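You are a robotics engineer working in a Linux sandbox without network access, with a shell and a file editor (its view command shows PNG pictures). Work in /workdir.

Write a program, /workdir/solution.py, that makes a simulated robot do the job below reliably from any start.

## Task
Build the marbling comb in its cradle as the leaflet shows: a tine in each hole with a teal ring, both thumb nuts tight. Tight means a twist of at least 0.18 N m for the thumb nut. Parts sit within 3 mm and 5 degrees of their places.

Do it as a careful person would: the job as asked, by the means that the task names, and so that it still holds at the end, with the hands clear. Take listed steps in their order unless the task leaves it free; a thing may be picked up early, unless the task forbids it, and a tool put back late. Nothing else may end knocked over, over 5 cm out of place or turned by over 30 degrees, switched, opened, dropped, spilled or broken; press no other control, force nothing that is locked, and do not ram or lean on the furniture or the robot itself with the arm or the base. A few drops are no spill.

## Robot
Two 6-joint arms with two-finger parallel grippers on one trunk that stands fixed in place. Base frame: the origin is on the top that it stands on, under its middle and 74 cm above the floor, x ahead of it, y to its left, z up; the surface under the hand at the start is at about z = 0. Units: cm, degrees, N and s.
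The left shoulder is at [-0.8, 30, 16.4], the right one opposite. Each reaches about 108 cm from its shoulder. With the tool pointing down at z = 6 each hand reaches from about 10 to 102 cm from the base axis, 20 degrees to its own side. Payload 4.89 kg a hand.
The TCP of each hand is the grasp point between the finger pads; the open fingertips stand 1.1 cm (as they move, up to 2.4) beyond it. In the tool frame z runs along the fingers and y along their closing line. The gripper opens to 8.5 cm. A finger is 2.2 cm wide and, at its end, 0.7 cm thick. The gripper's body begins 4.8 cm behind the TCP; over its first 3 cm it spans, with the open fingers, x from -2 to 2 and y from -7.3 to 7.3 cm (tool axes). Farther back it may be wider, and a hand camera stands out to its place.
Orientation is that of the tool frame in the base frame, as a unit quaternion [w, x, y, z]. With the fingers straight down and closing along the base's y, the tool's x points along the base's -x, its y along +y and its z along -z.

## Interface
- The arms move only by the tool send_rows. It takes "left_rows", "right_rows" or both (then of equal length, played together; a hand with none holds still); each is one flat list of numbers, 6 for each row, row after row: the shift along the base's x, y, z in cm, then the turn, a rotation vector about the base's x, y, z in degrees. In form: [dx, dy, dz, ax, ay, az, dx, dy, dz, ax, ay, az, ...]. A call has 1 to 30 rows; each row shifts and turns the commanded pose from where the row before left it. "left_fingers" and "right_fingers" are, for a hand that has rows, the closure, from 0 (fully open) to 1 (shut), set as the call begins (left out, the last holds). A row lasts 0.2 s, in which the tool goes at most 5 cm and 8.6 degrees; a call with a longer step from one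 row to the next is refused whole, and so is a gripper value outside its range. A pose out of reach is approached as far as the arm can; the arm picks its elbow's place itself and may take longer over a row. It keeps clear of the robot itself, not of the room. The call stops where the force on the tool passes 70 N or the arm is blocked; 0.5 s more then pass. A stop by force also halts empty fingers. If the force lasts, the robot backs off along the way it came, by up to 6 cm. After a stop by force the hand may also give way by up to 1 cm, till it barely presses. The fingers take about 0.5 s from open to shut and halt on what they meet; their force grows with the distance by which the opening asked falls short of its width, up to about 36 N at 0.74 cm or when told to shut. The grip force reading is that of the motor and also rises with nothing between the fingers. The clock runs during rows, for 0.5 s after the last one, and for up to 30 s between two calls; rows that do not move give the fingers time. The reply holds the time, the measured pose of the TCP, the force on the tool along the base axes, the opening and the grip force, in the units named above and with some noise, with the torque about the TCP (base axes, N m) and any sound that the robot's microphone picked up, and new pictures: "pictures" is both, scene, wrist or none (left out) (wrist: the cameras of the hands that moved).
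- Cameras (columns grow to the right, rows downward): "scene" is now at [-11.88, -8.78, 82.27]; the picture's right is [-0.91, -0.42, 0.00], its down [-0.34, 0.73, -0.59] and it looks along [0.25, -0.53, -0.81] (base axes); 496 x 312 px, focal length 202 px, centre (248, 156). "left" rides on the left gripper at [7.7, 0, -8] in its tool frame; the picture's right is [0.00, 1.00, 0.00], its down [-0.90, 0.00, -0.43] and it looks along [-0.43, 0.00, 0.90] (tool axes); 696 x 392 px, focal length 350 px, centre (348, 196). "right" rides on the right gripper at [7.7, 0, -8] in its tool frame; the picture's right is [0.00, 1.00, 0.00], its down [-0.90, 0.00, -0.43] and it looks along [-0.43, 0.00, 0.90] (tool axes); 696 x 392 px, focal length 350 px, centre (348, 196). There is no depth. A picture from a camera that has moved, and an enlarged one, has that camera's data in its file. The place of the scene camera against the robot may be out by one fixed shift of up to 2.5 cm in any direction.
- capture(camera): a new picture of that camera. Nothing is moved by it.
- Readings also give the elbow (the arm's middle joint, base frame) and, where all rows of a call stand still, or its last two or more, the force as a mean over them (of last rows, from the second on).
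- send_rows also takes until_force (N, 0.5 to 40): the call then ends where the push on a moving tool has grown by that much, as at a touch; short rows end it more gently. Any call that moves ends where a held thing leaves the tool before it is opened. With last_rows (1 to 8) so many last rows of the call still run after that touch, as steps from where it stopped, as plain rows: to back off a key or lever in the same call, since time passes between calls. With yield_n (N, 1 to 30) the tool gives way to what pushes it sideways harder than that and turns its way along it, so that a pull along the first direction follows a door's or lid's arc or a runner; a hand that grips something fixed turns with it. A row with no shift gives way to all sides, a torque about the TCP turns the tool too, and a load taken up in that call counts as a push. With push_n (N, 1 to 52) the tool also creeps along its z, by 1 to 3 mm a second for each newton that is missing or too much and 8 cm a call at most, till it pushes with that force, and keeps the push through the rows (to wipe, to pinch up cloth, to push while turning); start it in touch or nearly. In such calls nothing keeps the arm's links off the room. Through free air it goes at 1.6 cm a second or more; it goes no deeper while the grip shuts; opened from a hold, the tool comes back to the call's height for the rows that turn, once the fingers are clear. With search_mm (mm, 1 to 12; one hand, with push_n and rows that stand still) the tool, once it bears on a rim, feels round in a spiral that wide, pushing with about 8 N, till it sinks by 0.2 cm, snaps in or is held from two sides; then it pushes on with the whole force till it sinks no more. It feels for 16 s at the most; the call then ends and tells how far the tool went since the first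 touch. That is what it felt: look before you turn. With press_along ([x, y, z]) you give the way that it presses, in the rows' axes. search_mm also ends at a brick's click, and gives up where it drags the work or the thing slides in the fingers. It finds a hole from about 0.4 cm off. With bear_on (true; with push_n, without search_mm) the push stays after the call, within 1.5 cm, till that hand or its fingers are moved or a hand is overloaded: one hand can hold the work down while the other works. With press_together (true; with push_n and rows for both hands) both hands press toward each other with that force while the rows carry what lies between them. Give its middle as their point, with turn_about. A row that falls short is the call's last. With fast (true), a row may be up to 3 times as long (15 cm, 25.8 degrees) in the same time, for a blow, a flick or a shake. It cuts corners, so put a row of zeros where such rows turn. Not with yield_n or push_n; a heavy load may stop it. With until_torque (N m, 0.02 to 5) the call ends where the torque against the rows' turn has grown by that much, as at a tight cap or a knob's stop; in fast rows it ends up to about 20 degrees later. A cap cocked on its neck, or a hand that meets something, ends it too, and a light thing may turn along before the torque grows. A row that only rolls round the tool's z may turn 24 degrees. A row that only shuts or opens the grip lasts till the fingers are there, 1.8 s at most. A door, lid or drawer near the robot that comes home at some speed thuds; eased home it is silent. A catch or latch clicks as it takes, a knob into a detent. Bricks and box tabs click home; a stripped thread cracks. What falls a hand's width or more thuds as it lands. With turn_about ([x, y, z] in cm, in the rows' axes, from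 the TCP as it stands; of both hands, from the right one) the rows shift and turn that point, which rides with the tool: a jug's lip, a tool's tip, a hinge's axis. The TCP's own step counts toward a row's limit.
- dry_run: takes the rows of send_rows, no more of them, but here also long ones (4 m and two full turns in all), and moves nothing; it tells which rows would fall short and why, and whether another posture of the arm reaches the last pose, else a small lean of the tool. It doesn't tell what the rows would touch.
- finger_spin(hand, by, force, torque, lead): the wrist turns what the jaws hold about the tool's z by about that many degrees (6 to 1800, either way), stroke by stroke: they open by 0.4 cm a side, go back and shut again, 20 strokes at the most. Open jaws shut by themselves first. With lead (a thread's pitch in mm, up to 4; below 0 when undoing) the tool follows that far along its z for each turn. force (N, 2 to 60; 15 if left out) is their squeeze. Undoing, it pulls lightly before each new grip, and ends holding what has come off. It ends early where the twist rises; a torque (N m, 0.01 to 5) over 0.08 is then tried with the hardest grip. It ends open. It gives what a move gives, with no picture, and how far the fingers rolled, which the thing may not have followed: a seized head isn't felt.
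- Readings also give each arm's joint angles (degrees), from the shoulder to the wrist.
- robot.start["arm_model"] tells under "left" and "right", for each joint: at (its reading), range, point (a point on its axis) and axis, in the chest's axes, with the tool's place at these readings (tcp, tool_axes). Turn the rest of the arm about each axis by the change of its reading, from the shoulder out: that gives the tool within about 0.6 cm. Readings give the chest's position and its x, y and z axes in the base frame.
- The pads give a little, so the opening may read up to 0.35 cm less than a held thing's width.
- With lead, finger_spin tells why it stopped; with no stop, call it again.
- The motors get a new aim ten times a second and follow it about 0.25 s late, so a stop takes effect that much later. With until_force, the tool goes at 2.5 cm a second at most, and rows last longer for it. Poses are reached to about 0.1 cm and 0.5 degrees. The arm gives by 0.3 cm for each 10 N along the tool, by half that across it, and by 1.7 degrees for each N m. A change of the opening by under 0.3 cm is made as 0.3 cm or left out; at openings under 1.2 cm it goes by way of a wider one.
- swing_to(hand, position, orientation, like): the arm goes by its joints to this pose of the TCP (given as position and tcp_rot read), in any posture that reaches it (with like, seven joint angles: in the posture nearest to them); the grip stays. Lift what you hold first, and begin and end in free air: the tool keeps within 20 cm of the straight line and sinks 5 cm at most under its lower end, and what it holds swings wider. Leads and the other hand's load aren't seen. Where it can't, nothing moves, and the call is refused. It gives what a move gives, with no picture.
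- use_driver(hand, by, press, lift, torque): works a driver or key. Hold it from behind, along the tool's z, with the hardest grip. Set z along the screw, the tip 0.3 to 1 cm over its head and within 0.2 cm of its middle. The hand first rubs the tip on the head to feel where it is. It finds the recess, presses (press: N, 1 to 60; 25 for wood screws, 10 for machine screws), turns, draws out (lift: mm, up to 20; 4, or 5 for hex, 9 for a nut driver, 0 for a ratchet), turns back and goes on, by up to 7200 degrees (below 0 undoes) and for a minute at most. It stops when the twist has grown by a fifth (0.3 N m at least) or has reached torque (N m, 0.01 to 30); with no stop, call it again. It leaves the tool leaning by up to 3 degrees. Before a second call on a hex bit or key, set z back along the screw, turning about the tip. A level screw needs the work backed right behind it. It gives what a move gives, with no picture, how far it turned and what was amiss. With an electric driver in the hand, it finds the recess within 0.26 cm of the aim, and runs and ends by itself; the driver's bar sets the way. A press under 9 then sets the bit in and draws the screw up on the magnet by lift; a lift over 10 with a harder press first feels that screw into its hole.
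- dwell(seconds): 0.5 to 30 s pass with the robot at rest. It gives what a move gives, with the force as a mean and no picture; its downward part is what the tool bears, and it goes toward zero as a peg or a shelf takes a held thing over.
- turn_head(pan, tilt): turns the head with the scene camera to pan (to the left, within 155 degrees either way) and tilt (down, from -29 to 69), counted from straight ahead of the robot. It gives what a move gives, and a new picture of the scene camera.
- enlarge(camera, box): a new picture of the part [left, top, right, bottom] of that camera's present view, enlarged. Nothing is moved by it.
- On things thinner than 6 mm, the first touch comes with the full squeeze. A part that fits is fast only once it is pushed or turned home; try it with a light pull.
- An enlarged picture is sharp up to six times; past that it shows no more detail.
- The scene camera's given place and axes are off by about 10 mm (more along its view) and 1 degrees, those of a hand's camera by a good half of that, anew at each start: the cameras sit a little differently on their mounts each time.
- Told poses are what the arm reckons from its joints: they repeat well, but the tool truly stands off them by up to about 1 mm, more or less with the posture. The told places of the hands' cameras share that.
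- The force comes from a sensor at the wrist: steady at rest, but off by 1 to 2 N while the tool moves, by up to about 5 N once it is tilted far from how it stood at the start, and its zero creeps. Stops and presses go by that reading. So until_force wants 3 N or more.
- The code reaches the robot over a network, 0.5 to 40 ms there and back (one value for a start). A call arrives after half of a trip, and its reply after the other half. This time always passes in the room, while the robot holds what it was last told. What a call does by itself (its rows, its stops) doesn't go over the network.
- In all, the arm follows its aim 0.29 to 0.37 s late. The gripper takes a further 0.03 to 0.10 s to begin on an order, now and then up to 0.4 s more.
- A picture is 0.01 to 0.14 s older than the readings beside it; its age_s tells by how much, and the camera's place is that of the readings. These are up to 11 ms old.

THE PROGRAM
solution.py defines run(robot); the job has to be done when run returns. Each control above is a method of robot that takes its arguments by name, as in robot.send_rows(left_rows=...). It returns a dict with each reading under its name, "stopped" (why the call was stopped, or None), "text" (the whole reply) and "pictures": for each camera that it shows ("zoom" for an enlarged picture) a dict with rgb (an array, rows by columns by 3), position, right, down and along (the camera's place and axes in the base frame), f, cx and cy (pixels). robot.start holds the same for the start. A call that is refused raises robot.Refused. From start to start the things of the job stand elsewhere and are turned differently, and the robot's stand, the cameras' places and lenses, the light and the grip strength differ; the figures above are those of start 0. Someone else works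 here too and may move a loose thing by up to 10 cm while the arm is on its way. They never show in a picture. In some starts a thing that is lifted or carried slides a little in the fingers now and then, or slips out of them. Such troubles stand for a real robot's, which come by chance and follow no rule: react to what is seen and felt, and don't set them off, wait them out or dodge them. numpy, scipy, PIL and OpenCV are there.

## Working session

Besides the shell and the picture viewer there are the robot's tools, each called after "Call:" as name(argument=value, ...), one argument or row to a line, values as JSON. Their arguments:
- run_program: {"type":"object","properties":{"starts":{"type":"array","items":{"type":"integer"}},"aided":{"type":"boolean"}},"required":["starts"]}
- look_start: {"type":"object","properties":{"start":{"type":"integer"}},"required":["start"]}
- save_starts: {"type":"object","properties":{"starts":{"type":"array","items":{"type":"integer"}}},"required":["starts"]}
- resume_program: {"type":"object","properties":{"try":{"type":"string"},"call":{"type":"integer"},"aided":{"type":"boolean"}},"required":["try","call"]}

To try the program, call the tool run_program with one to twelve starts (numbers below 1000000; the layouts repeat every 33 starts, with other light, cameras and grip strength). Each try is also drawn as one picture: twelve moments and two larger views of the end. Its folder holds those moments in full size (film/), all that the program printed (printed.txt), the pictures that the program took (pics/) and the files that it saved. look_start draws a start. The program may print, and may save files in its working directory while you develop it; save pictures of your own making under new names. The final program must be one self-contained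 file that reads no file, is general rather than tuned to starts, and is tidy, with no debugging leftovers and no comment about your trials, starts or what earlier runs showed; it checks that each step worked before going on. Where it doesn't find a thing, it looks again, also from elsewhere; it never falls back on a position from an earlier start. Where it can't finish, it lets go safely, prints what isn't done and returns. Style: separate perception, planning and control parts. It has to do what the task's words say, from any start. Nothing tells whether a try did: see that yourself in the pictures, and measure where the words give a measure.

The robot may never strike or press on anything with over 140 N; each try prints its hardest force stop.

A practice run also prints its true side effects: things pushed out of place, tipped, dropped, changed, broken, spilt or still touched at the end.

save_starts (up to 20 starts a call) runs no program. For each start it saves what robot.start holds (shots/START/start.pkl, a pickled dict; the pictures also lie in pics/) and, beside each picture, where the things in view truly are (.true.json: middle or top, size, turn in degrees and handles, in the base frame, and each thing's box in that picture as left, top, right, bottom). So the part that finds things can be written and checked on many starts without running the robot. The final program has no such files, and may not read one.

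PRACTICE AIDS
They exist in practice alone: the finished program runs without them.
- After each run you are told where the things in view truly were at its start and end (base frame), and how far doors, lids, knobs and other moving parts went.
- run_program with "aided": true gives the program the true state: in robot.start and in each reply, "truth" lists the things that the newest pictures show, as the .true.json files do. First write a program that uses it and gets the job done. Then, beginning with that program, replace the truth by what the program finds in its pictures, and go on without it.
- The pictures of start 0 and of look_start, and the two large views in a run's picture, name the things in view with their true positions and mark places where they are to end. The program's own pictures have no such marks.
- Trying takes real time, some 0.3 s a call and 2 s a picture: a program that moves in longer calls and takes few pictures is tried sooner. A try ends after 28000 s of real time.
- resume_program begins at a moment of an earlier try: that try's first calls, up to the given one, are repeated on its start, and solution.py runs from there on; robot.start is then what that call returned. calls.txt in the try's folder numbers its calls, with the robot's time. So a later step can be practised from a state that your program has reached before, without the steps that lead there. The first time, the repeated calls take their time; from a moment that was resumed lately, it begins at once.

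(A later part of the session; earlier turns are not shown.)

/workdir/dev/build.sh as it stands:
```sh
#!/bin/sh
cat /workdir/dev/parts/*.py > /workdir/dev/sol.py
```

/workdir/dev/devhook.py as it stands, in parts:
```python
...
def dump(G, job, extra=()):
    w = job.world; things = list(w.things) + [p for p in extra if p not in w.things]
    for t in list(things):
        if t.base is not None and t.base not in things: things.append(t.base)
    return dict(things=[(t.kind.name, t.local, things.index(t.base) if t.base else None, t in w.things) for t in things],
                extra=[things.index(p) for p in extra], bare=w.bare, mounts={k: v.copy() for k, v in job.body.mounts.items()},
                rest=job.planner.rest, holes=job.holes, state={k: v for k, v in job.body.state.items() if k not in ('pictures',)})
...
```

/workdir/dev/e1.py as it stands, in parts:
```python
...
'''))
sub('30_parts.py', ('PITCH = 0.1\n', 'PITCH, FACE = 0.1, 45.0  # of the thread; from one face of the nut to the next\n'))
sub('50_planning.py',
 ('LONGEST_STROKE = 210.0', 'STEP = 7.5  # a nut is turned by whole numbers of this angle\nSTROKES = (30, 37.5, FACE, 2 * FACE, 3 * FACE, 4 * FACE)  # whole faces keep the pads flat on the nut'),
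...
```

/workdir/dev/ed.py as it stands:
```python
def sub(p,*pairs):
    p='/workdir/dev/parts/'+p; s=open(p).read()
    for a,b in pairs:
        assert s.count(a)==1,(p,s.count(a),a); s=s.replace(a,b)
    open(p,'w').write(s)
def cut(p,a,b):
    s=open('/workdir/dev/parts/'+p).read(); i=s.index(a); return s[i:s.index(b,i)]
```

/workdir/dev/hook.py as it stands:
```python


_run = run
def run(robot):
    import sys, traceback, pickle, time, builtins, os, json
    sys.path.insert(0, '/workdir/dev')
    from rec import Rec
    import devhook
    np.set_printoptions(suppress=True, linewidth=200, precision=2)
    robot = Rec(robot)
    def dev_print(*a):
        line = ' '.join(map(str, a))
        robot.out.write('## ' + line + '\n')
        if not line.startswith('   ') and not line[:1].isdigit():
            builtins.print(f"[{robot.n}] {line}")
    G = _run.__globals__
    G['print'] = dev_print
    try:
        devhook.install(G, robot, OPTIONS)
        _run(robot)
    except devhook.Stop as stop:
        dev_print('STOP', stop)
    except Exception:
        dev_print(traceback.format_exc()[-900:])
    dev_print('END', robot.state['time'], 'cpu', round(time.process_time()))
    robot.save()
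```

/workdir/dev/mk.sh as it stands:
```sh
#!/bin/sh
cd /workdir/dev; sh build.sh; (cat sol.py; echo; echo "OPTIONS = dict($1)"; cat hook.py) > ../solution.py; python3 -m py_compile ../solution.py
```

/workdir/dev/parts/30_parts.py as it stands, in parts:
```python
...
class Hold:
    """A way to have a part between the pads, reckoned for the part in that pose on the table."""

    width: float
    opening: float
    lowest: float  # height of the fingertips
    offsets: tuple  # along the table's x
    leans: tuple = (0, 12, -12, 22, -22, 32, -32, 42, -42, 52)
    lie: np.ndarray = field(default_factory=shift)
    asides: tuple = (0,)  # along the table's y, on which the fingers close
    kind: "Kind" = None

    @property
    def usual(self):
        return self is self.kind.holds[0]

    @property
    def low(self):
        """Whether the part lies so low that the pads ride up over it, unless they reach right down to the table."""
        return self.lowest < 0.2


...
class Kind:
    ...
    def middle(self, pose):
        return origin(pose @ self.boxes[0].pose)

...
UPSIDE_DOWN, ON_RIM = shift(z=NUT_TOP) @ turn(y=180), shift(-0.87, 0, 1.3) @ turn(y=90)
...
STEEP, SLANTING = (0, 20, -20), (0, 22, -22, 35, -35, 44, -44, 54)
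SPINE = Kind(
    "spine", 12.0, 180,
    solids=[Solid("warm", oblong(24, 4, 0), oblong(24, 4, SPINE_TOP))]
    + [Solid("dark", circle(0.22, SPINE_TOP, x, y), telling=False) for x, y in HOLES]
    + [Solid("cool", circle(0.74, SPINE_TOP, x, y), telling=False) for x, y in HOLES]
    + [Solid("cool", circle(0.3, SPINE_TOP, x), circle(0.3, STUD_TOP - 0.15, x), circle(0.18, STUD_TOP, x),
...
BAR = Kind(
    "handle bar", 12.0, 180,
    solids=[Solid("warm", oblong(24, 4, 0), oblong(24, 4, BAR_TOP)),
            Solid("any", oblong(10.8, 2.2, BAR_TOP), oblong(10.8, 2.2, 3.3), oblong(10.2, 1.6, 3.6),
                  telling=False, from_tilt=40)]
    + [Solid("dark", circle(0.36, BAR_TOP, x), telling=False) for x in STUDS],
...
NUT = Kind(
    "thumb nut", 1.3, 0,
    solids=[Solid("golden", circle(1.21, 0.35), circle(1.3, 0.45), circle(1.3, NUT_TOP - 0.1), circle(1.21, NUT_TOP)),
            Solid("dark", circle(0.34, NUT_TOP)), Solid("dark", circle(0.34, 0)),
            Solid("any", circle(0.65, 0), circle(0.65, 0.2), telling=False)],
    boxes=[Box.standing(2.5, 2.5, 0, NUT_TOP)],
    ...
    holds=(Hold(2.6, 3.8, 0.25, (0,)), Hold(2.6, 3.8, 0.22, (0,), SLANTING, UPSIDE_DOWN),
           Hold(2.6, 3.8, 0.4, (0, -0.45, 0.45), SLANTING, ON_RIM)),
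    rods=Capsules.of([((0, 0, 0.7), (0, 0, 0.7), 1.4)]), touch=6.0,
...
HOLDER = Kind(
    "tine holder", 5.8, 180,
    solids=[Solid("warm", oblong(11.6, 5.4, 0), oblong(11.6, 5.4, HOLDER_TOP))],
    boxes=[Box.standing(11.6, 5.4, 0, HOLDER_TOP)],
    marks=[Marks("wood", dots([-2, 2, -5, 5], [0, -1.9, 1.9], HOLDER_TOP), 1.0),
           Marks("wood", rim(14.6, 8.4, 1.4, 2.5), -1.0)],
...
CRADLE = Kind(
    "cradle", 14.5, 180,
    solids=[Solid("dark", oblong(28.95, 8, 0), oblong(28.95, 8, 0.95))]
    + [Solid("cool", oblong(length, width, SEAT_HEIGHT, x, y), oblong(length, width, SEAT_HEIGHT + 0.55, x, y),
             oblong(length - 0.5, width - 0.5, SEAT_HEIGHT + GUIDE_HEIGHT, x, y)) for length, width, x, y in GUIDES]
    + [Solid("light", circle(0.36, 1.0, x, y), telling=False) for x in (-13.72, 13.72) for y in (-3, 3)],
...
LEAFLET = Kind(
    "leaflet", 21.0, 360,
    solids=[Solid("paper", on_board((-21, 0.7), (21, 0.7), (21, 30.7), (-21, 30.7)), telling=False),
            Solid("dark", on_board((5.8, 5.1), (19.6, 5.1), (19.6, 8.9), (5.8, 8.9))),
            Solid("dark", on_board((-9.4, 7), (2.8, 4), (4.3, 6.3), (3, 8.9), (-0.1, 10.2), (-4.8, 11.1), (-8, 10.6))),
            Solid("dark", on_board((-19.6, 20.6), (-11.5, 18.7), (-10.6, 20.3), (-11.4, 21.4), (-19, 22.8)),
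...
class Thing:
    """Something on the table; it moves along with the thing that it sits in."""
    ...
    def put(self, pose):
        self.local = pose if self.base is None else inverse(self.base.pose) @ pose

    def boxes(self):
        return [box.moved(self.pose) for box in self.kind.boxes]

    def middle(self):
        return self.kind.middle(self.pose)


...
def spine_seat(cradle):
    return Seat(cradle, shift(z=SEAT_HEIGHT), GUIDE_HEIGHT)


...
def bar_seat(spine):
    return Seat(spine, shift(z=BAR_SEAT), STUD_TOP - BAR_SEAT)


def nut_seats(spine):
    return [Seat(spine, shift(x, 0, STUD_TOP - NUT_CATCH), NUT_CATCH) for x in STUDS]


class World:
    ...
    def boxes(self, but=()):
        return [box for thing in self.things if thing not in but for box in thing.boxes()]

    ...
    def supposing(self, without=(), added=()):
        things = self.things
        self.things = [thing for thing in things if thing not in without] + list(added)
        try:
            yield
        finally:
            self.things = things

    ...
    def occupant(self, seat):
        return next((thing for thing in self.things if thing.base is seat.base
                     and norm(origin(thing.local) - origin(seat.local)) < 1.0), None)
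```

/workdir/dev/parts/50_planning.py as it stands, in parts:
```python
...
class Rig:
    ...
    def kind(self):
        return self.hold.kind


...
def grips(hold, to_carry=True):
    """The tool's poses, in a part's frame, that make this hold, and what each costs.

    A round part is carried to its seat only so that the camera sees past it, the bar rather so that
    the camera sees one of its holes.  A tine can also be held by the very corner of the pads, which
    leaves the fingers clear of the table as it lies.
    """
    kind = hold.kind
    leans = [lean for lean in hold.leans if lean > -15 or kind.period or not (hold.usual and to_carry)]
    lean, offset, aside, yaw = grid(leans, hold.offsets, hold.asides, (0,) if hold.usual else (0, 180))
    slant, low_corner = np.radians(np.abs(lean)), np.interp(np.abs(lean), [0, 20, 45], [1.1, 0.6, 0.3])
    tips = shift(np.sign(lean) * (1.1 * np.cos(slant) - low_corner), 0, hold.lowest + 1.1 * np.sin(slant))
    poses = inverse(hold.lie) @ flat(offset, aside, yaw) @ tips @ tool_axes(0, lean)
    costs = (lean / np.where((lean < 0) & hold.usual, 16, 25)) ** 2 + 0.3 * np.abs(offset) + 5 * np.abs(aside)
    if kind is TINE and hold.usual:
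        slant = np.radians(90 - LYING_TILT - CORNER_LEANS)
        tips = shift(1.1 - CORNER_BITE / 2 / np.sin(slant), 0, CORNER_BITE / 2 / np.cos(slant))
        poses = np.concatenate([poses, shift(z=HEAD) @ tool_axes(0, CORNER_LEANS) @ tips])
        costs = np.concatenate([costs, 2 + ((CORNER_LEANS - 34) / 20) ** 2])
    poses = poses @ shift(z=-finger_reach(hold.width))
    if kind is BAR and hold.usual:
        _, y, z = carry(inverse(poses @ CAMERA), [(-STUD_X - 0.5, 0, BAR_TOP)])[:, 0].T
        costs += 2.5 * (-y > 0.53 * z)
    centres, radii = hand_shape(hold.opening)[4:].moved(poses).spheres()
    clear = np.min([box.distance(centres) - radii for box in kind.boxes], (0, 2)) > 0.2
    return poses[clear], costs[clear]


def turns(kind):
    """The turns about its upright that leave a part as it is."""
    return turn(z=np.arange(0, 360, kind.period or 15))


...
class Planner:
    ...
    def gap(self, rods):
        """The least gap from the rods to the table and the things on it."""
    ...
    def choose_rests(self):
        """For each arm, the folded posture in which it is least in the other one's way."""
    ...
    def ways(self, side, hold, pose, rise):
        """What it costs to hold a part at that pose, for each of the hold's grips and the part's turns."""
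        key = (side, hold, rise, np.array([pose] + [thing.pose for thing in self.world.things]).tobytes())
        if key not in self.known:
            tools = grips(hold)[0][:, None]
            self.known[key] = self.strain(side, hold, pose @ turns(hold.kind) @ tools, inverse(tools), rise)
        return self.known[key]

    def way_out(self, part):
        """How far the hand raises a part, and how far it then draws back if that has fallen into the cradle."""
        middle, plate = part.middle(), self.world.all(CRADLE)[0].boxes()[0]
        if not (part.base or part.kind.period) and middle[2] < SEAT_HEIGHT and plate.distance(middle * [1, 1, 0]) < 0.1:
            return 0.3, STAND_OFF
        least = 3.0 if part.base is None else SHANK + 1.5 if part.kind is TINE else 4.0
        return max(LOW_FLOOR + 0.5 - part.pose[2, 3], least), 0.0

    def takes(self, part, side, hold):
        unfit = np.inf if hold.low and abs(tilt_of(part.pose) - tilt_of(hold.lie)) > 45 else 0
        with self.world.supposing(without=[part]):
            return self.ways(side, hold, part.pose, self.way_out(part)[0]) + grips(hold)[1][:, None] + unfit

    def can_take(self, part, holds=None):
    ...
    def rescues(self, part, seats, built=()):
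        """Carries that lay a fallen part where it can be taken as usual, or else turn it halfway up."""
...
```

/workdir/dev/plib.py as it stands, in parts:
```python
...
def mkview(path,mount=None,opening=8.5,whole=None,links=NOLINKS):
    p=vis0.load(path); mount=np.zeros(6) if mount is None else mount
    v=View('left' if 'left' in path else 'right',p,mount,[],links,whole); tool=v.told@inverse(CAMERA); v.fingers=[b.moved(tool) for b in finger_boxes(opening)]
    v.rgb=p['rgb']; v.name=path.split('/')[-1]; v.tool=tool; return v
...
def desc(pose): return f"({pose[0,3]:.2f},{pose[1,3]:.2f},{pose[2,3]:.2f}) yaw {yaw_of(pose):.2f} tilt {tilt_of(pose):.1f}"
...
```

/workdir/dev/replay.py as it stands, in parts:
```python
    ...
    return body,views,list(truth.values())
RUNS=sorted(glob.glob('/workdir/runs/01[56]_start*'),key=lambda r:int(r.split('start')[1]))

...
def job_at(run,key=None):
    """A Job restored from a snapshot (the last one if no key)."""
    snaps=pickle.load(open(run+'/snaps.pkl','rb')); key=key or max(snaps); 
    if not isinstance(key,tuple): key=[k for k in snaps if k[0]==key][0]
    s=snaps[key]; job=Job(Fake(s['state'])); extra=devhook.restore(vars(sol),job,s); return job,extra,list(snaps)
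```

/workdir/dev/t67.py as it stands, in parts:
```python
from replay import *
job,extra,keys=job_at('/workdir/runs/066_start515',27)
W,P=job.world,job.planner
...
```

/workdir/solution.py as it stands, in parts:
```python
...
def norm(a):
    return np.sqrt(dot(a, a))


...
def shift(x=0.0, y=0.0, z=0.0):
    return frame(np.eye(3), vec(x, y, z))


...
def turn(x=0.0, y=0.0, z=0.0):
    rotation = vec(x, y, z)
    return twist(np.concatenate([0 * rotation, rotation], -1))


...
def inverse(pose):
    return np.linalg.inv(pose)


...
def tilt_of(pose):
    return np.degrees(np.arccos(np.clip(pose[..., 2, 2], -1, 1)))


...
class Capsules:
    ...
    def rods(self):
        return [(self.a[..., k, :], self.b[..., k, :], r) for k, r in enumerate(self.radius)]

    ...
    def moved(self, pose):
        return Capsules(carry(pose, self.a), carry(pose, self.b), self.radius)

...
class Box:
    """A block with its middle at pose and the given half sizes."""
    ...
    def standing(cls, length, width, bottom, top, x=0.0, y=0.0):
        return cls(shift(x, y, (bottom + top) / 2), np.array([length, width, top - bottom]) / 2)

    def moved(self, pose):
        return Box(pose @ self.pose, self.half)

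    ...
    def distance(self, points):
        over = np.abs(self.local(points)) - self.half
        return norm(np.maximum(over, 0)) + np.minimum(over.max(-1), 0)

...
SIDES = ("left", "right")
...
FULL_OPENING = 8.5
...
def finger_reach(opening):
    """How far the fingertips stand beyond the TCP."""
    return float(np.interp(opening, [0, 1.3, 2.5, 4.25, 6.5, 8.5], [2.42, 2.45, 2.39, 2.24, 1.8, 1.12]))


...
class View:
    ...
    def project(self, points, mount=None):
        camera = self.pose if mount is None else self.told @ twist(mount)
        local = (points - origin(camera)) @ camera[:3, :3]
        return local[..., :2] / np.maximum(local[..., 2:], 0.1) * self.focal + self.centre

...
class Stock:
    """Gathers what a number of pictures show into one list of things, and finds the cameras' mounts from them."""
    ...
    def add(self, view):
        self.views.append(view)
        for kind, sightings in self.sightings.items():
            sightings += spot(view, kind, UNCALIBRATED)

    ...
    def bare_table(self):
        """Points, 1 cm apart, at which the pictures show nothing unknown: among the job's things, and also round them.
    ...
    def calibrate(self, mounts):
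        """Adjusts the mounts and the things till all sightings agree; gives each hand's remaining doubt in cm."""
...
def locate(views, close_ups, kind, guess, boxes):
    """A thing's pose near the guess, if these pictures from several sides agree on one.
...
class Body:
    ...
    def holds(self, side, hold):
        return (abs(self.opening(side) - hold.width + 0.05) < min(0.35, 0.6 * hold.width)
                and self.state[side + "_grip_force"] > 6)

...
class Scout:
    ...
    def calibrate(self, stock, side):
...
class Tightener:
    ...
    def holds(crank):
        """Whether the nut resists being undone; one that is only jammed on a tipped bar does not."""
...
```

```bash
cd /workdir/dev; cp -r parts parts_bak_071; cp ../solution.py final_071.py; python3 - <<'E'
from ed import *
sub('30_parts.py',
('''    asides: tuple = (0,)  # along the table's y, on which the fingers close
''','''    asides: tuple = (0,)  # along the table's y, on which the fingers close
    reach: float = np.inf  # the pads have to come so near to the part's middle
'''),
('''           Hold(2.6, 3.8, 0.4, (0, -0.45, 0.45), SLANTING, ON_RIM)),''',
'''           Hold(2.6, 3.8, 0.4, (0, -0.45, 0.45), SLANTING, ON_RIM),
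           Hold(1.2, 2.4, 0.3, (0, -1, 1, -1.8, 1.8, -2.15, 2.15), SLANTING, turn(z=90) @ ON_RIM, reach=0.85)),'''))
sub('50_planning.py',
('''    return poses[clear], costs[clear]
''','''    pads = Box.standing(2.2, FULL_OPENING, -2, finger_reach(hold.width))
    fine = clear & (pads.distance(kind.middle(inverse(poses))) < hold.reach)
    return poses[fine], costs[fine]
'''),
('''        unfit = np.inf if hold.low and abs(tilt_of(part.pose) - tilt_of(hold.lie)) > 45 else 0
        with self.world.supposing(without=[part]):
            return self.ways(side, hold, part.pose, self.way_out(part)[0]) + grips(hold)[1][:, None] + unfit
''','''        """What it costs to take the part, for each grip and turn; it is not to catch on anything on its way out."""
        (tools, costs), (rise, back) = grips(hold), self.way_out(part)
        unfit = np.inf if hold.low and abs(tilt_of(part.pose) - tilt_of(hold.lie)) > 45 else 0
        with self.world.supposing(without=[part]):
            costs = self.ways(side, hold, part.pose, rise) + costs[:, None] + unfit
            for way in np.arange(1.5, back, 1.5):
                drawn = part.pose @ turns(part.kind) @ (tools @ shift(z=-way) @ inverse(tools))[:, None]
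                costs += 10 * np.maximum(-self.gap(part.kind.rods.moved(shift(z=rise) @ drawn)), 0)
        return costs
'''))
E
sh build.sh; cat > t_face.py <<'E'
from replay import *
import json,time
def build(run,like,nutpose):
    """a snapshot for a run of the final file: mounts from its first pictures, the rest from a like run"""
    job,_,keys=job_at('/workdir/runs/'+like); body=job.body
    for s in SIDES: body.mounts[s][:]=0
    files=[f[:-4] for f in sorted(glob.glob(f'/workdir/runs/{run}/pics/*.png'),key=lambda f:int(f.split('/')[-1].split('_')[0])) if '/000_' not in f]
    stock=Stock(); n=0
    for f in files[:14]:
        if 'zoom' in f: break
        side='left' if 'left' in f else 'right'; v=mkview(f,body.mounts[side])
        if v.told[2,3]<21: break
        stock.add(v); n+=1
    things=stock.things(); stock.calibrate(body.mounts); things=stock.things(); print(n,stock.calibrate(body.mounts),body.mounts)
    w=job.world; w.bare=stock.bare_table()
    cr=[t for t in things if t.kind is CRADLE][0]; sp=Thing(SPINE,spine_seat(cr).local,cr)
    w.things=[t for t in things if t.kind in(CRADLE,HOLDER,LEAFLET)]+[sp,Thing(BAR,bar_seat(sp).local,sp)]
    job.planner.choose_rests() if False else None
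    seat=max(nut_seats(sp),key=lambda s:s.pose[1,3]); nut=Thing(NUT,nutpose)
    w.things+=[Thing(NUT,seat.local,sp),nut]
    # the nut from its last close pictures
    zs=[k for k,f in enumerate(files) if 'zoom' in f]; views=[];cl=[]
    for k in zs[::-1]:
        side='left' if 'left' in files[k-1] else 'right'
        v=mkview(files[k-1],body.mounts[side],3.8); z=mkview(files[k],body.mounts[side],3.8,v); z.side=side
        p=z.project(nut.middle()[None])[0]
        if norm((p-z.size/2)/z.size)<0.2 and len(views)<2: views.append(v); cl.append(z); print(files[k])
    pose=locate(views,cl,NUT,shift(*nut.middle()-[0,0,1.3]),w.boxes(but=[nut])); nut.put(pose); print(desc(pose),nut.middle(),pose[:3,2])
    pickle.dump({(0,'end'):devhook.dump(vars(sol),job,[nut])},open(f'/workdir/runs/{run}/snaps.pkl','wb'))
if sys.argv[1]=='647': build('071_start647','066_start515',shift(22.8,-33,1)@turn(z=90)@ON_RIM)
else: build('071_start635','065_start503',shift(-2.3,-5.8,0)@ON_RIM)
E
(python3 t_face.py 647 > /tmp/a.txt 2>&1 & python3 t_face.py 635 > /tmp/b.txt 2>&1; wait); cat /tmp/a.txt /tmp/b.txt
cat > t_face2.py <<'E'
from replay import *
import time
for r in ('071_start647','071_start635'):
    job,(nut,),_=job_at('/workdir/runs/'+r); P=job.planner; print(r,P.rest)
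    for k,h in enumerate(NUT.holds):
        for s in SIDES:
            t=P.takes(nut,s,h); print(k,s,t.shape,np.isfinite(t).sum(),t.min().round(1))
    seat=[s for s in nut_seats(job.spine) if not job.world.occupant(s)][0]
    t=time.time(); ms=P.rescues(nut,[seat]); print(time.time()-t)
    for m in ms[:5]: print(round(m.cost,1),m.side,NUT.holds.index(m.hold),desc(nut.pose@m.grip),(nut.pose@m.grip)[:3,1:3].T.ravel(),desc(m.seat.pose))
E
python3 t_face2.py
```

```text
11 {'left': np.float64(0.03831786923108351), 'right': np.float64(0.027412550721039937)} {'left': array([-0.265, -0.553,  0.678, -0.147, -0.01 , -0.403]), 'right': array([-0.134, -0.612,  0.221,  0.279, -0.164,  0.065])}
/workdir/runs/071_start647/pics/648_zoom
/workdir/runs/071_start647/pics/644_zoom
   laid 0.86 91 0.7 90 True 0.86 0.71
(22.85,-31.99,2.29) yaw 32.85 tilt 91.3 [ 22.868 -32.693   2.274] [ 0.026 -0.999 -0.022]
9 {'left': np.float64(0.043907307496103394), 'right': np.float64(0.04155237667802123)} {'left': array([ 0.137, -0.178, -0.061, -0.595, -0.435,  0.321]), 'right': array([-0.56 , -0.026, -0.393, -0.443, -0.382,  0.381])}
/workdir/runs/071_start635/pics/603_zoom
/workdir/runs/071_start635/pics/599_zoom
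   laid 0.9 89 0.89 90 False 0.89 0.68
(-1.59,-5.70,1.30) yaw -152.46 tilt 90.0 [-2.278 -5.844  1.3  ] [-0.98  -0.201  0.   ]
071_start647 {'left': array([  0., -15., 100.,  85.,  90.,   0.]), 'right': array([120., -15., 100.,  85.,  90.,   0.])}
0 left (7, 24) 0 inf
0 right (7, 24) 0 inf
1 left (16, 24) 0 inf
1 right (16, 24) 0 inf
2 left (48, 24) 0 inf
2 right (48, 24) 0 inf
3 left (30, 24) 6 8.0
3 right (30, 24) 6 8.0
84.16613721847534
12.7 right 3 (25.80,-32.81,3.32) yaw -177.60 tilt 145.1 [-0.026  0.999  0.022 -0.573  0.003 -0.82 ] (35.13,0.00,1.30) yaw 0.00 tilt 90.0
12.8 right 3 (25.80,-32.81,3.32) yaw -177.60 tilt 145.1 [-0.026  0.999  0.022 -0.573  0.003 -0.82 ] (33.25,-1.56,1.30) yaw -30.00 tilt 90.0
12.9 right 3 (25.80,-32.81,3.32) yaw -177.60 tilt 145.1 [-0.026  0.999  0.022 -0.573  0.003 -0.82 ] (35.56,-1.25,1.30) yaw -60.00 tilt 90.0
12.9 right 3 (25.80,-32.81,3.32) yaw -177.60 tilt 145.1 [-0.026  0.999  0.022 -0.573  0.003 -0.82 ] (32.75,-1.56,1.30) yaw -150.00 tilt 90.0
12.9 left 3 (25.80,-32.81,3.32) yaw -177.60 tilt 145.1 [-0.026  0.999  0.022 -0.573  0.003 -0.82 ] (35.13,0.00,1.30) yaw 0.00 tilt 90.0
071_start635 {'left': array([  0., -15., 100.,  85.,  90.,   0.]), 'right': array([120., -15., 100.,  85.,  90.,   0.])}
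0 left (7, 24) 0 inf
0 right (7, 24) 0 inf
1 left (16, 24) 0 inf
1 right (16, 24) 0 inf
2 left (48, 24) 0 inf
2 right (48, 24) 0 inf
3 left (30, 24) 16 3.7
3 right (30, 24) 13 3.5
76.38016128540039
8.3 right 3 (-2.02,-7.93,3.60) yaw -78.38 tilt 173.0 [-0.98  -0.201  0.    -0.025  0.119 -0.993] (19.13,-10.00,1.30) yaw 0.00 tilt 90.0
8.4 left 3 (-1.92,-8.45,2.98) yaw 101.62 tilt 158.0 [ 0.98   0.201 -0.    -0.075  0.367 -0.927] (19.13,-10.00,1.30) yaw 0.00 tilt 90.0
8.4 right 3 (-2.02,-7.93,3.60) yaw -78.38 tilt 173.0 [-0.98  -0.201  0.    -0.025  0.119 -0.993] (36.75,-17.57,1.30) yaw -150.00 tilt 90.0
8.4 right 3 (-2.02,-7.93,3.60) yaw -78.38 tilt 173.0 [-0.98  -0.201  0.    -0.025  0.119 -0.993] (21.57,-7.25,1.30) yaw -60.00 tilt 90.0
8.4 right 3 (-2.02,-7.93,3.60) yaw -78.38 tilt 173.0 [-0.98  -0.201  0.    -0.025  0.119 -0.993] (22.43,-6.75,1.30) yaw 120.00 tilt 90.0
```

```bash
cd /workdir/dev; sh mk.sh "extra='/workdir/dev/x_resume.py',runs='071_start647',carries=3"
```

```text
(no output)
```

Call:
resume_program(
  try="071_start647",
  call=601,
)

```text
start 647: the program ran to its end; ended at 1108 s after 165 calls; force stops 0; side effects: none; picture: runs/072_start647/film.png
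truly, at the start (base frame, cm): comb spine middle [32.4, -43.6, 2.4], turned -102.0 degrees; comb handle bar middle [22.3, -67.4, 1.8], turned 179.0 degrees; thumb nut middle [34.9, -23.5, 0.7], turned -92.0 degrees; thumb nut middle [37.9, -63.6, 0.7], turned -23.0 degrees; comb leaflet middle [50.0, -35.6, 13.3], turned -90.0 degrees; walnut bow tie middle [34.0, 9.5, 0.7], turned 8.0 degrees; tine holder middle [23.5, -15.0, 1.4], turned -57.0 degrees; walnut bow tie middle [28.5, 9.5, 0.7], turned 3.0 degrees; walnut bow tie middle [23.0, 9.5, 0.7], turned -6.0 degrees; walnut bow tie middle [17.5, 9.5, 0.7], turned 4.0 degrees; short frame bar middle [23.0, 19.1, 0.9], turned -3.0 degrees
truly, at the end (base frame, cm): comb spine middle [20.5, -41.0, 7.2], turned -90.0 degrees; comb tine middle [21.4, -42.4, 4.3], turned 20.0 degrees; comb tine middle [21.4, -36.4, 4.3], turned -71.0 degrees; comb tine middle [21.4, -48.5, 4.3], turned -78.0 degrees; comb handle bar middle [20.5, -41.0, 9.0], turned -90.0 degrees; thumb nut middle [32.1, -39.5, 0.7], turned 12.0 degrees; thumb nut middle [20.5, -30.6, 9.7], turned -6.0 degrees; comb leaflet middle [50.3, -35.5, 13.3], turned -91.0 degrees; tine holder middle [23.5, -15.0, 1.4], turned -57.0 degrees; walnut bow tie middle [34.0, 9.5, 0.7], turned 8.0 degrees; walnut bow tie middle [28.5, 9.5, 0.7], turned 3.0 degrees; walnut bow tie middle [23.0, 9.5, 0.7], turned -6.0 degrees; walnut bow tie middle [17.5, 9.5, 0.7], turned 4.0 degrees
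[0] resume (np.float64(115.25), '/workdir/runs/071_start647/snaps.pkl', (0, 'end'))
[113] Trying again, as the part slipped from the left hand.
[165] STOP enough
[165] END 1107.9 cpu 150
```

```bash
cd /workdir/dev; cut -c1-190 $(ls -d ../runs/* | tail -1)/trace.txt | head -90;  sh mk.sh "extra='/workdir/dev/x_resume.py',runs='071_start635',carries=3"
```

```text
## resume (np.float64(115.25), '/workdir/runs/071_start647/snaps.pkl', (0, 'end'))
1 884.5 send_rows l n1 d[0.0 0.0 0.0 0.0 0.0 0.0] {'left_fingers': 0.72} p[44.07 28.6 36.71] F[0.6 0.3 -0.5] T[-0.06 0.11 0.03] o2.4 g0.0 
2 884.5 dry_run
3 884.5 dry_run
4 889.1 send_rows l n19 d[-13.11 -61.44 -26.01 0.8 35.13 -1.14]  p[30.95 -32.79 10.64] F[0.6 -0.4 2.4] T[0.07 -0.11 -0.03] o2.4 g0.0 
## 889 carry thumb nut left 3 12.9 [ 22.8 -32.    2.3] [35.1  0.   1.3]
5 889.1 capture
##    refit thumb nut 0.82 0.9 [ 0.02  0.08 -0.    0.    0.   -1.06]
6 890.8 send_rows l n5 d[-2.28 -0.06 -3.22 0.04 0.13 -1.56]  p[28.73 -32.87 7.37] F[1.2 -1.3 3.1] T[0.14 -0.12 -0.1] o2.4 g0.1 
7 890.8 capture
##    refit thumb nut 0.76 0.87 [-0.01 -0.06 -0.   -0.   -0.    1.42]
8 893.5 send_rows l n6 d[-2.91 0.1 -4.05 -0.17 -0.37 1.84] {'until_force': 7} p[25.84 -32.76 3.41] F[0.3 -0.5 2.3] T[0.08 -0.13 -0.03] o2.4 g0.0 
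9 894.3 send_rows l n1 d[-0.02 -0.01 -0.09 -0.07 0.13 -0.11]  p[25.73 -32.75 3.3] F[0.0 -0.9 2.0] T[0.12 -0.15 -0.07] o2.4 g0.1 
10 895.1 send_rows l n1 d[0.09 -0.02 0.02 -0.07 0.13 -0.11]  p[25.83 -32.79 3.32] F[0.4 -0.3 2.0] T[0.04 -0.11 -0.01] o2.4 g0.0 
11 896.1 send_rows l n1 d[0.0 0.0 0.0 0.0 0.0 0.0] {'left_fingers': 1.0} p[25.83 -32.79 3.31] F[0.3 -0.3 2.1] T[0.04 -0.13 0.0] o1.0 g44.5 
12 896.9 send_rows l n1 d[0.0 0.0 0.3 0.0 0.0 0.0]  p[25.84 -32.75 3.62] F[0.8 -0.3 1.4] T[0.04 -0.06 -0.01] o1.0 g43.9 
13 899.5 send_rows l n10 d[5.16 0.07 7.37 0.0 0.0 0.0]  p[30.99 -32.74 11.0] F[0.0 -1.2 1.0] T[0.14 -0.09 -0.1] o1.0 g44.2 
14 899.5 dry_run
15 904.1 send_rows l n20 d[5.03 31.81 -4.72 80.12 -68.88 51.36]  p[36.03 -0.88 6.26] F[0.7 1.5 2.1] T[-0.44 0.12 0.07] o1.0 g44.1 
16 904.9 send_rows l n1 d[-0.01 -0.05 -0.48 0.17 -0.04 -0.25]  p[35.99 -0.99 5.83] F[0.3 2.1 1.7] T[-0.44 0.09 0.03] o1.0 g43.1 
17 905.7 send_rows l n1 d[0.03 0.06 -0.05 0.17 -0.12 -0.11]  p[36.02 -0.9 5.74] F[1.1 2.3 1.4] T[-0.41 0.15 0.09] o1.0 g44.0 
18 906.7 send_rows l n1 d[0.0 -0.03 0.04 -0.27 0.1 0.36]  p[36.09 -0.96 5.83] F[0.9 2.4 1.5] T[-0.43 0.12 0.07] o1.0 g44.1 
19 907.5 send_rows l n1 d[-0.07 0.03 -0.05 0.17 -0.04 -0.25]  p[36.0 -0.88 5.66] F[0.6 2.5 1.7] T[-0.47 0.12 0.05] o1.0 g44.2 
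20 908.3 send_rows l n1 d[0.02 -0.05 0.12 -0.19 0.1 -0.18]  p[35.96 -0.96 5.84] F[0.8 2.0 1.9] T[-0.44 0.13 0.07] o1.0 g43.9 
21 909.1 send_rows l n1 d[0.06 0.03 -0.06 0.2 -0.15 0.33]  p[36.1 -0.9 5.87] F[0.8 1.9 1.4] T[-0.39 0.13 0.08] o1.0 g44.3 
22 911.7 send_rows l n10 d[-0.08 -0.03 -1.74 -0.19 0.1 -0.18] {'until_force': 6.0} p[35.96 -0.97 4.29] F[1.0 2.0 2.0] T[-0.38 0.15 0.1] o1.0 g43.6 TOUCH
##    lowered 0.0 0.0 0.01 [1. 2. 2.]
23 912.7 send_rows l n1 d[0.0 0.0 0.0 0.0 0.0 0.0] {'left_fingers': 0.72} p[35.96 -0.97 4.29] F[1.0 2.2 1.6] T[-0.37 0.16 0.1] o2.35 g0.0 
24 915.1 send_rows l n9 d[-0.07 -7.17 5.44 0.0 0.0 0.0]  p[35.86 -8.11 9.66] F[1.0 2.1 1.1] T[-0.3 0.14 0.09] o2.35 g0.0 
25 915.1 capture
##    refit thumb nut 0.78 1.0 [-0.1  -0.28 -0.   -0.    0.    1.04]
##    lies [-0.1  -0.28 -0.   -0.    0.    1.04]
26 916.2 send_rows l n1 d[0.0 0.0 0.0 0.0 0.0 0.0] {'left_fingers': 0.55} p[35.87 -8.11 9.65] F[1.1 2.1 1.1] T[-0.3 0.17 0.1] o3.76 g0.0 
27 916.2 dry_run
28 916.2 dry_run
29 921.2 send_rows l n21 d[7.28 7.98 0.24 -85.02 74.32 -41.02]  p[43.19 -0.1 9.98] F[-0.1 -2.2 1.6] T[0.28 -0.15 -0.2] o3.76 g0.1 
## 921 carry thumb nut left 0 5.9 [35.  -0.3  1.3] [ 20.5 -51.5   9. ]
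30 921.2 capture
##    refit thumb nut 0.71 0.81 [ 0.12  0.35 -0.   -0.    0.   -2.14]
31 922.9 send_rows l n5 d[-2.38 0.06 -3.24 -0.12 0.19 -2.15]  p[40.79 -0.06 6.72] F[0.8 -1.6 2.5] T[0.18 -0.13 -0.15] o3.76 g0.2 
32 922.9 capture
##    refit thumb nut 0.76 0.83 [ 0.03  0.04  0.    0.    0.   -1.31]
33 925.6 send_rows l n6 d[-3.02 0.07 -3.92 -0.1 0.08 -1.29] {'until_force': 7} p[37.77 0.02 2.77] F[0.1 -1.3 2.5] T[0.13 -0.21 -0.12] o3.76 g0.0 
34 926.4 send_rows l n1 d[-0.0 -0.01 0.03 -0.12 0.04 -0.31]  p[37.78 0.02 2.77] F[0.2 -1.6 2.3] T[0.19 -0.2 -0.13] o3.76 g0.2 
35 927.1 send_rows l n1 d[-0.01 -0.01 0.03 0.31 -0.18 0.27]  p[37.78 0.01 2.85] F[-0.3 -1.3 2.2] T[0.12 -0.22 -0.13] o3.76 g0.0 
36 927.9 send_rows l n1 d[-0.01 -0.0 -0.05 -0.19 0.05 0.2]  p[37.8 0.02 2.77] F[-0.5 -1.5 1.9] T[0.15 -0.21 -0.15] o3.76 g0.1 
37 928.9 send_rows l n1 d[0.0 0.0 0.0 0.0 0.0 0.0] {'left_fingers': 1.0} p[37.81 0.02 2.78] F[0.0 -1.7 2.1] T[0.19 -0.17 -0.15] o2.4 g43.7 
38 931.1 send_rows l n8 d[0.0 0.0 6.2 0.0 0.0 0.0]  p[37.73 -0.02 8.95] F[0.1 -1.0 1.7] T[0.13 -0.17 -0.1] o2.4 g44.1 
39 931.1 capture
40 931.1 enlarge
##    held 0.89 0.7 [-0.23 -0.04  0.29  0.72 -2.15 -0.9 ]
41 931.1 dry_run
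42 936.6 send_rows l n23 d[-16.32 -50.0 5.34 -90.45 -52.42 -88.56]  p[21.47 -49.98 14.32] F[-2.0 -3.3 -1.4] T[0.23 -0.11 0.04] o2.4 g43.9 
43 936.6 capture
44 936.6 enlarge
##    held 0.93 0.74 [-0.31  0.03  0.4  -0.36 -0.81  0.4 ]
##    base 0.86 0.04 [-0.16  0.09 -0.01 -0.01  0.03 -0.01]
45 937.9 send_rows l n2 d[0.02 0.47 -0.49 1.17 0.15 0.34]  p[21.49 -49.53 13.82] F[-2.2 -2.3 -1.3] T[0.15 -0.15 0.12] o2.4 g43.6 
46 938.7 send_rows l n1 d[-0.0 0.02 0.01 -0.1 0.26 -0.39]  p[21.49 -49.54 13.79] F[-1.8 -2.1 -1.1] T[0.14 -0.11 0.08] o2.4 g44.0 
47 939.5 send_rows l n1 d[-0.0 0.03 0.04 -0.34 -0.19 0.12]  p[21.51 -49.53 13.89] F[-2.5 -2.2 -1.5] T[0.12 -0.17 0.17] o2.4 g43.4 
48 939.5 capture
49 939.5 enlarge
##    held 0.89 0.75 [ 0.08 -0.01 -0.06 -0.18  1.23  0.22]
##    base 1.0 0.06 [ 0.01  0.03 -0.03 -0.01  0.01 -0.01]
50 940.6 send_rows l n1 d[-0.01 0.0 -0.12 -0.62 0.76 0.07]  p[21.49 -49.53 13.78] F[-2.9 -2.7 -1.6] T[0.16 -0.2 0.18] o2.4 g43.7 
51 943.9 send_rows l n15 d[0.01 0.0 -2.26 0.09 0.05 0.12] {'until_force': 6.0} p[21.5 -49.53 12.03] F[-2.1 -2.1 0.4] T[0.12 -0.16 0.13] o2.4 g43.8 TOUCH
##    lowered 0.0 0.0 0.36 [-2.1 -2.1  0.4]
52 945.1 send_rows l n3 d[0.0 0.0 1.5 0.0 0.0 0.0]  p[21.51 -49.52 13.52] F[-2.3 -1.9 -1.6] T[0.07 -0.15 0.14] o2.4 g44.0 
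53 945.9 send_rows l n1 d[-0.09 -0.15 0.25 -0.09 0.07 -0.3]  p[21.47 -49.62 13.82] F[-2.0 -2.4 -1.5] T[0.13 -0.11 0.08] o2.4 g43.9 
54 946.6 send_rows l n1 d[-0.05 -0.05 -0.05 -0.05 0.09 0.14]  p[21.32 -49.66 13.78] F[-2.4 -2.1 -1.7] T[0.08 -0.17 0.15] o2.4 g43.4 
55 947.4 send_rows l n1 d[0.1 -0.01 -0.01 -0.05 0.09 0.14]  p[21.42 -49.71 13.79] F[-2.1 -2.1 -1.9] T[0.06 -0.11 0.11] o2.4 g43.6 
56 947.4 capture
57 947.4 enlarge
##    held 0.85 0.76 [-0.04  0.    0.06 -0.01 -0.62  0.01]
##    base 0.89 0.06 [ 0.01  0.05  0.11 -0.02  0.01 -0.02]
58 948.5 send_rows l n1 d[0.04 0.14 0.12 0.9 -0.42 -0.48]  p[21.52 -49.54 13.85] F[-2.1 -2.3 -1.6] T[0.12 -0.13 0.09] o2.4 g43.8 
59 949.3 send_rows l n1 d[-0.06 -0.03 0.06 -0.1 0.06 0.16]  p[21.46 -49.62 13.94] F[-2.3 -1.9 -1.5] T[0.09 -0.14 0.14] o2.4 g43.8 
60 950.1 send_rows l n1 d[-0.0 0.05 -0.03 -0.01 0.11 0.12]  p[21.44 -49.51 13.95] F[-2.1 -3.0 -1.2] T[0.2 -0.16 0.07] o2.4 g43.8 
61 950.1 capture
62 950.1 enlarge
##    held 0.82 0.74 [-0.06  0.03  0.05 -0.12 -0.3   0.14]
##    base 0.89 0.06 [ 0.03  0.02 -0.02 -0.02  0.   -0.03]
63 951.3 send_rows l n1 d[0.07 0.02 -0.06 0.04 -0.33 0.16]  p[21.49 -49.58 13.78] F[-2.1 -2.4 -1.8] T[0.09 -0.11 0.1] o2.4 g43.6 
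64 952.1 send_rows l n1 d[0.02 0.09 0.11 0.23 0.07 0.13]  p[21.55 -49.46 13.89] F[-2.1 -2.1 -1.5] T[0.09 -0.13 0.13] o2.4 g44.0 
65 952.9 send_rows l n1 d[-0.04 -0.03 0.0 0.28 0.11 -0.35]  p[21.54 -49.48 13.94] F[-2.3 -1.9 -2.0] T[0.05 -0.11 0.16] o2.4 g43.6 
66 956.3 send_rows l n15 d[-0.03 -0.01 -2.3 -0.49 -0.22 0.09] {'until_force': 6.0} p[21.44 -49.46 12.09] F[-2.3 -3.0 1.1] T[0.24 -0.21 0.1] o2.4 g44.5 TOUCH
##    lowered 0.16 0.0 0.3 [-2.3 -3.   1.1]
67 957.3 send_rows l n1 d[0.0 0.0 0.0 0.0 0.0 0.0] {'left_fingers': 0.55} p[21.45 -49.46 12.09] F[-2.1 -2.5 0.2] T[0.24 -0.2 0.08] o3.79 g0.0 
68 959.7 send_rows l n9 d[3.44 5.92 5.84 0.0 0.0 0.0]  p[24.91 -43.54 17.89] F[-2.4 -2.3 -1.4] T[0.06 -0.14 0.14] o3.79 g0.1 
69 959.7 capture
```

Call:
resume_program(
  try="071_start635",
  call=585,
)

```text
start 635: the program ran to its end; ended at 2709 s after 1086 calls; force stops 0; side effects: none; picture: runs/073_start635/film.png
truly, at the start (base frame, cm): comb spine middle [24.7, -19.4, 2.4], turned 4.0 degrees; comb tine middle [30.6, -70.8, 3.3], turned -120.0 degrees; comb tine middle [28.6, -74.3, 3.3], turned -120.0 degrees; comb tine middle [26.8, -77.8, 3.3], turned -120.0 degrees; comb handle bar middle [28.8, -62.0, 1.8], turned 2.0 degrees; thumb nut middle [30.1, -47.8, 0.7], turned 84.0 degrees; thumb nut middle [40.2, -69.9, 0.7], turned -9.0 degrees; tine holder middle [28.7, -74.3, 1.4], turned -118.0 degrees; tine holder middle [30.1, -6.0, 1.4], turned -77.0 degrees; comb leaflet middle [52.4, -34.4, 13.3], turned -91.0 degrees
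truly, at the end (base frame, cm): comb spine middle [20.5, -41.0, 7.2], turned 90.0 degrees; comb handle bar middle [20.5, -41.0, 9.0], turned 90.0 degrees; thumb nut middle [20.5, -30.6, 9.1], turned 96.0 degrees; thumb nut middle [20.4, -51.4, 9.1], turned -16.0 degrees; frame leaflet middle [51.9, 45.0, 13.3], turned -90.0 degrees
[0] resume (np.float64(162.04), '/workdir/runs/071_start635/snaps.pkl', (0, 'end'))
[510] A step failed, as a nut does not hold.
[813] A step failed, as a nut does not hold.
[1086] The comb is built and both nuts are tight.
[1086] END 2708.9 cpu 82
```

```bash
cd /workdir/dev; cut -c1-190 $(ls -d ../runs/* | tail -1)/trace.txt | head -70
```

```text
## resume (np.float64(162.04), '/workdir/runs/071_start635/snaps.pkl', (0, 'end'))
1 867.9 dry_run
2 867.9 dry_run
3 900.9 send_rows r n11 d[22.81 6.75 -24.15 6.42 2.67 -18.69]  p[-1.84 -8.98 12.55] F[-1.1 1.0 0.4] T[-0.14 -0.16 -0.02] o2.36 g0.1 
## 901 carry thumb nut right 3 8.3 [-1.6 -5.7  1.3] [ 19.1 -10.    1.3]
4 900.9 capture
##    refit thumb nut 0.72 0.92 [-0.02 -0.01 -0.   -0.    0.    0.75]
5 902.7 send_rows r n5 d[-0.04 0.44 -3.98 -0.16 -0.1 0.48]  p[-1.88 -8.54 8.55] F[-1.0 0.1 0.5] T[-0.01 -0.14 -0.01] o2.36 g0.1 
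6 902.7 capture
##    refit thumb nut 0.7 0.79 [-0.05  0.04  0.   -0.    0.    0.27]
7 905.6 send_rows r n6 d[-0.18 0.64 -4.95 -0.0 -0.07 0.43] {'until_force': 7} p[-2.01 -7.93 3.56] F[-0.8 0.3 0.7] T[-0.06 -0.12 -0.01] o2.36 g0.1 
8 906.5 send_rows r n1 d[-0.05 0.03 0.04 -0.0 -0.07 0.43]  p[-2.12 -7.88 3.66] F[-0.6 0.6 0.3] T[-0.09 -0.1 0.0] o2.36 g0.1 
9 907.4 send_rows r n1 d[0.06 -0.02 -0.06 0.35 0.41 -0.12]  p[-2.0 -7.91 3.58] F[-0.4 0.4 0.1] T[-0.05 -0.06 0.01] o2.36 g0.1 
10 908.3 send_rows r n1 d[-0.06 0.01 0.02 0.08 -0.11 -0.14]  p[-2.11 -7.88 3.57] F[-0.8 0.3 0.4] T[-0.04 -0.1 -0.01] o2.36 g0.1 
11 909.4 send_rows r n1 d[0.0 0.0 0.0 0.0 0.0 0.0] {'right_fingers': 1.0} p[-2.11 -7.88 3.56] F[-1.2 -0.5 2.1] T[-0.08 -0.13 -0.01] o0.99 g23.8 
12 911.7 send_rows r n8 d[0.0 0.0 6.2 0.0 0.0 0.0]  p[-2.12 -7.9 9.81] F[-0.5 0.4 -0.9] T[-0.06 -0.07 -0.01] o0.99 g23.9 
13 911.7 dry_run
14 918.3 send_rows r n29 d[22.17 -0.04 -4.25 -13.16 -0.93 -192.3]  p[20.04 -7.93 5.53] F[-0.4 0.1 -0.3] T[-0.01 -0.07 0.01] o0.99 g23.9 
15 919.2 send_rows r n1 d[0.01 -0.01 -0.47 -0.01 0.15 -0.12]  p[20.1 -7.99 5.03] F[0.0 0.7 -0.3] T[-0.09 -0.01 -0.01] o0.99 g24.4 
16 920.1 send_rows r n1 d[-0.05 0.05 0.03 -0.0 0.18 0.37]  p[20.07 -7.91 5.07] F[0.2 0.7 -0.3] T[-0.09 -0.01 -0.02] o0.99 g23.7 
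17 921.0 send_rows r n1 d[-0.02 -0.03 -0.01 -0.01 0.14 -0.2]  p[20.07 -7.91 5.07] F[0.2 0.9 0.1] T[-0.1 0.01 -0.01] o0.99 g24.1 
18 923.5 send_rows r n9 d[-0.02 -0.03 -1.66 -0.09 0.06 -0.19] {'until_force': 6.0} p[20.03 -7.94 3.54] F[-0.4 0.5 3.1] T[-0.15 0.0 -0.03] o0.99 g24.0 
##    lowered 0.0 0.0 -0.02 [-0.4  0.5  3.1]
19 924.5 send_rows r n1 d[0.0 0.0 0.0 0.0 0.0 0.0] {'right_fingers': 0.72} p[20.07 -7.97 3.45] F[-0.1 0.6 0.6] T[-0.08 -0.03 0.0] o2.45 g0.0 
20 927.0 send_rows r n9 d[0.13 1.17 8.92 0.0 0.0 0.0]  p[20.18 -6.8 12.33] F[0.2 0.4 -0.2] T[-0.06 0.01 -0.04] o2.45 g0.0 
21 927.0 capture
##    refit thumb nut 0.84 0.92 [-0.03 -0.02  0.    0.   -0.   -0.96]
##    lies [-0.03 -0.02  0.    0.   -0.   -0.96]
22 928.4 send_rows r n1 d[0.0 0.0 0.0 0.0 0.0 0.0] {'right_fingers': 0.55} p[20.18 -6.8 12.32] F[-0.2 0.2 -0.2] T[-0.03 -0.05 -0.03] o3.84 g0.2 
23 928.4 dry_run
24 928.4 dry_run
25 933.1 send_rows r n19 d[8.36 -3.38 -3.89 42.16 58.56 71.67]  p[28.57 -10.17 8.44] F[-2.0 1.8 -0.8] T[-0.17 -0.09 0.15] o3.84 g0.0 
## 933 carry thumb nut right 0 4.0 [ 19.1 -10.    1.3] [ 20.3 -51.5   9. ]
26 933.1 capture
##    refit thumb nut 1.0 0.79 [ 0.13  0.01  0.    0.   -0.   -0.42]
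27 934.9 send_rows r n5 d[-2.87 -0.0 -2.68 -0.04 0.1 -0.35]  p[25.63 -10.16 5.8] F[-1.9 1.2 -0.9] T[-0.09 -0.08 0.07] o3.84 g0.0 
28 934.9 capture
##    refit thumb nut 0.96 0.83 [-0.05 -0.    0.    0.   -0.   -0.09]
29 937.8 send_rows r n6 d[-3.7 0.07 -3.39 -0.07 0.1 0.07] {'until_force': 7} p[21.96 -10.07 2.35] F[-1.8 1.6 -0.9] T[-0.14 -0.09 0.13] o3.84 g0.0 
30 938.7 send_rows r n1 d[-0.03 -0.02 0.06 -0.07 0.1 0.07]  p[21.91 -10.13 2.42] F[-1.9 1.4 -1.1] T[-0.12 -0.07 0.1] o3.84 g0.1 
31 939.6 send_rows r n1 d[0.02 0.04 -0.01 -0.07 0.1 0.07]  p[21.95 -10.04 2.41] F[-1.8 1.3 -1.6] T[-0.12 -0.01 0.09] o3.84 g0.1 
32 940.5 send_rows r n1 d[-0.02 -0.05 0.0 0.15 -0.42 -0.28]  p[21.94 -10.11 2.41] F[-2.2 0.5 -1.1] T[-0.04 -0.09 0.0] o3.84 g0.1 
33 941.8 send_rows r n1 d[0.0 0.0 0.0 0.0 0.0 0.0] {'right_fingers': 1.0} p[21.95 -10.13 2.43] F[-0.9 0.8 -0.4] T[-0.09 -0.03 0.04] o2.39 g23.9 
34 944.1 send_rows r n8 d[0.0 0.0 6.2 0.0 0.0 0.0]  p[21.9 -10.13 8.62] F[-1.9 1.3 -2.2] T[-0.12 0.0 0.08] o2.39 g24.2 
35 944.1 capture
36 944.1 enlarge
##    held 0.97 0.63 [-0.06 -0.02  0.05 -0.09  0.4   0.08]
37 944.1 dry_run
38 950.0 send_rows r n24 d[-0.7 -40.47 5.75 -101.95 -44.11 -97.45]  p[21.16 -50.58 14.34] F[-0.3 1.6 -1.4] T[-0.23 0.02 0.09] o2.39 g23.4 
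39 950.0 capture
40 950.0 enlarge
##    held 0.96 0.63 [-0.05 -0.02  0.04 -0.02 -0.37  0.02]
##    base 1.0 0.05 [ 0.12  0.04 -0.11 -0.01  0.01 -0.02]
41 951.4 send_rows r n1 d[0.21 0.04 -0.58 0.04 -0.06 0.08]  p[21.45 -50.55 13.81] F[-1.0 1.7 -1.2] T[-0.22 -0.1 0.11] o2.39 g23.5 
42 952.2 send_rows r n1 d[-0.08 0.01 -0.05 0.04 -0.06 0.08]  p[21.35 -50.47 13.69] F[-0.8 1.9 -1.5] T[-0.25 -0.04 0.12] o2.39 g23.9 
43 953.1 send_rows r n1 d[0.02 -0.07 0.07 0.04 -0.06 0.08]  p[21.37 -50.61 13.79] F[-0.9 1.9 -1.5] T[-0.27 -0.06 0.13] o2.39 g23.7 
44 953.1 capture
45 953.1 enlarge
##    held 0.96 0.63 [-0.05  0.    0.03 -0.   -0.24  0.  ]
##    base 1.0 0.07 [-0.02 -0.02 -0.01  0.02  0.04  0.06]
46 954.3 send_rows r n1 d[0.01 0.08 -0.04 0.15 -0.15 -0.35]  p[21.42 -50.53 13.79] F[-1.3 1.5 -1.5] T[-0.22 -0.1 0.13] o2.39 g23.8 
47 955.2 send_rows r n1 d[-0.04 0.0 -0.04 -0.28 0.11 0.13]  p[21.34 -50.48 13.75] F[-1.0 1.9 -1.6] T[-0.28 -0.06 0.15] o2.39 g23.8 
48 956.1 send_rows r n1 d[0.04 -0.05 0.0 0.23 -0.19 0.14]  p[21.42 -50.55 13.75] F[-0.9 1.8 -1.4] T[-0.25 -0.07 0.13] o2.39 g24.0 
49 959.9 send_rows r n17 d[-0.04 0.02 -2.25 0.23 -0.19 0.14] {'until_force': 6.0} p[21.37 -50.52 11.84] F[-1.1 1.8 -0.1] T[-0.24 0.04 0.11] o2.39 g24.0 TOUCH
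##    lowered 0.0 0.0 0.19 [-1.1  1.8 -0.1]
50 961.0 send_rows r n1 d[0.0 0.0 0.0 0.0 0.0 0.0] {'right_fingers': 0.55} p[21.37 -50.52 11.84] F[-0.8 1.5 -0.9] T[-0.21 -0.05 0.12] o3.84 g0.0 
51 963.5 send_rows r n9 d[4.2 4.29 6.7 0.0 0.0 0.0]  p[25.52 -46.25 18.54] F[-0.8 1.4 -1.3] T[-0.22 -0.04 0.08] o3.84 g0.1 
52 963.5 capture
##    base 0.89 0.13 [ 0.07  0.1  -0.1  -0.11  0.05 -0.11]
##    seated 1.0 0.81 [ 0.06 -0.02  0.13  0.15 -0.09  0.  ] [ 0.06 -0.03  0.13]
```

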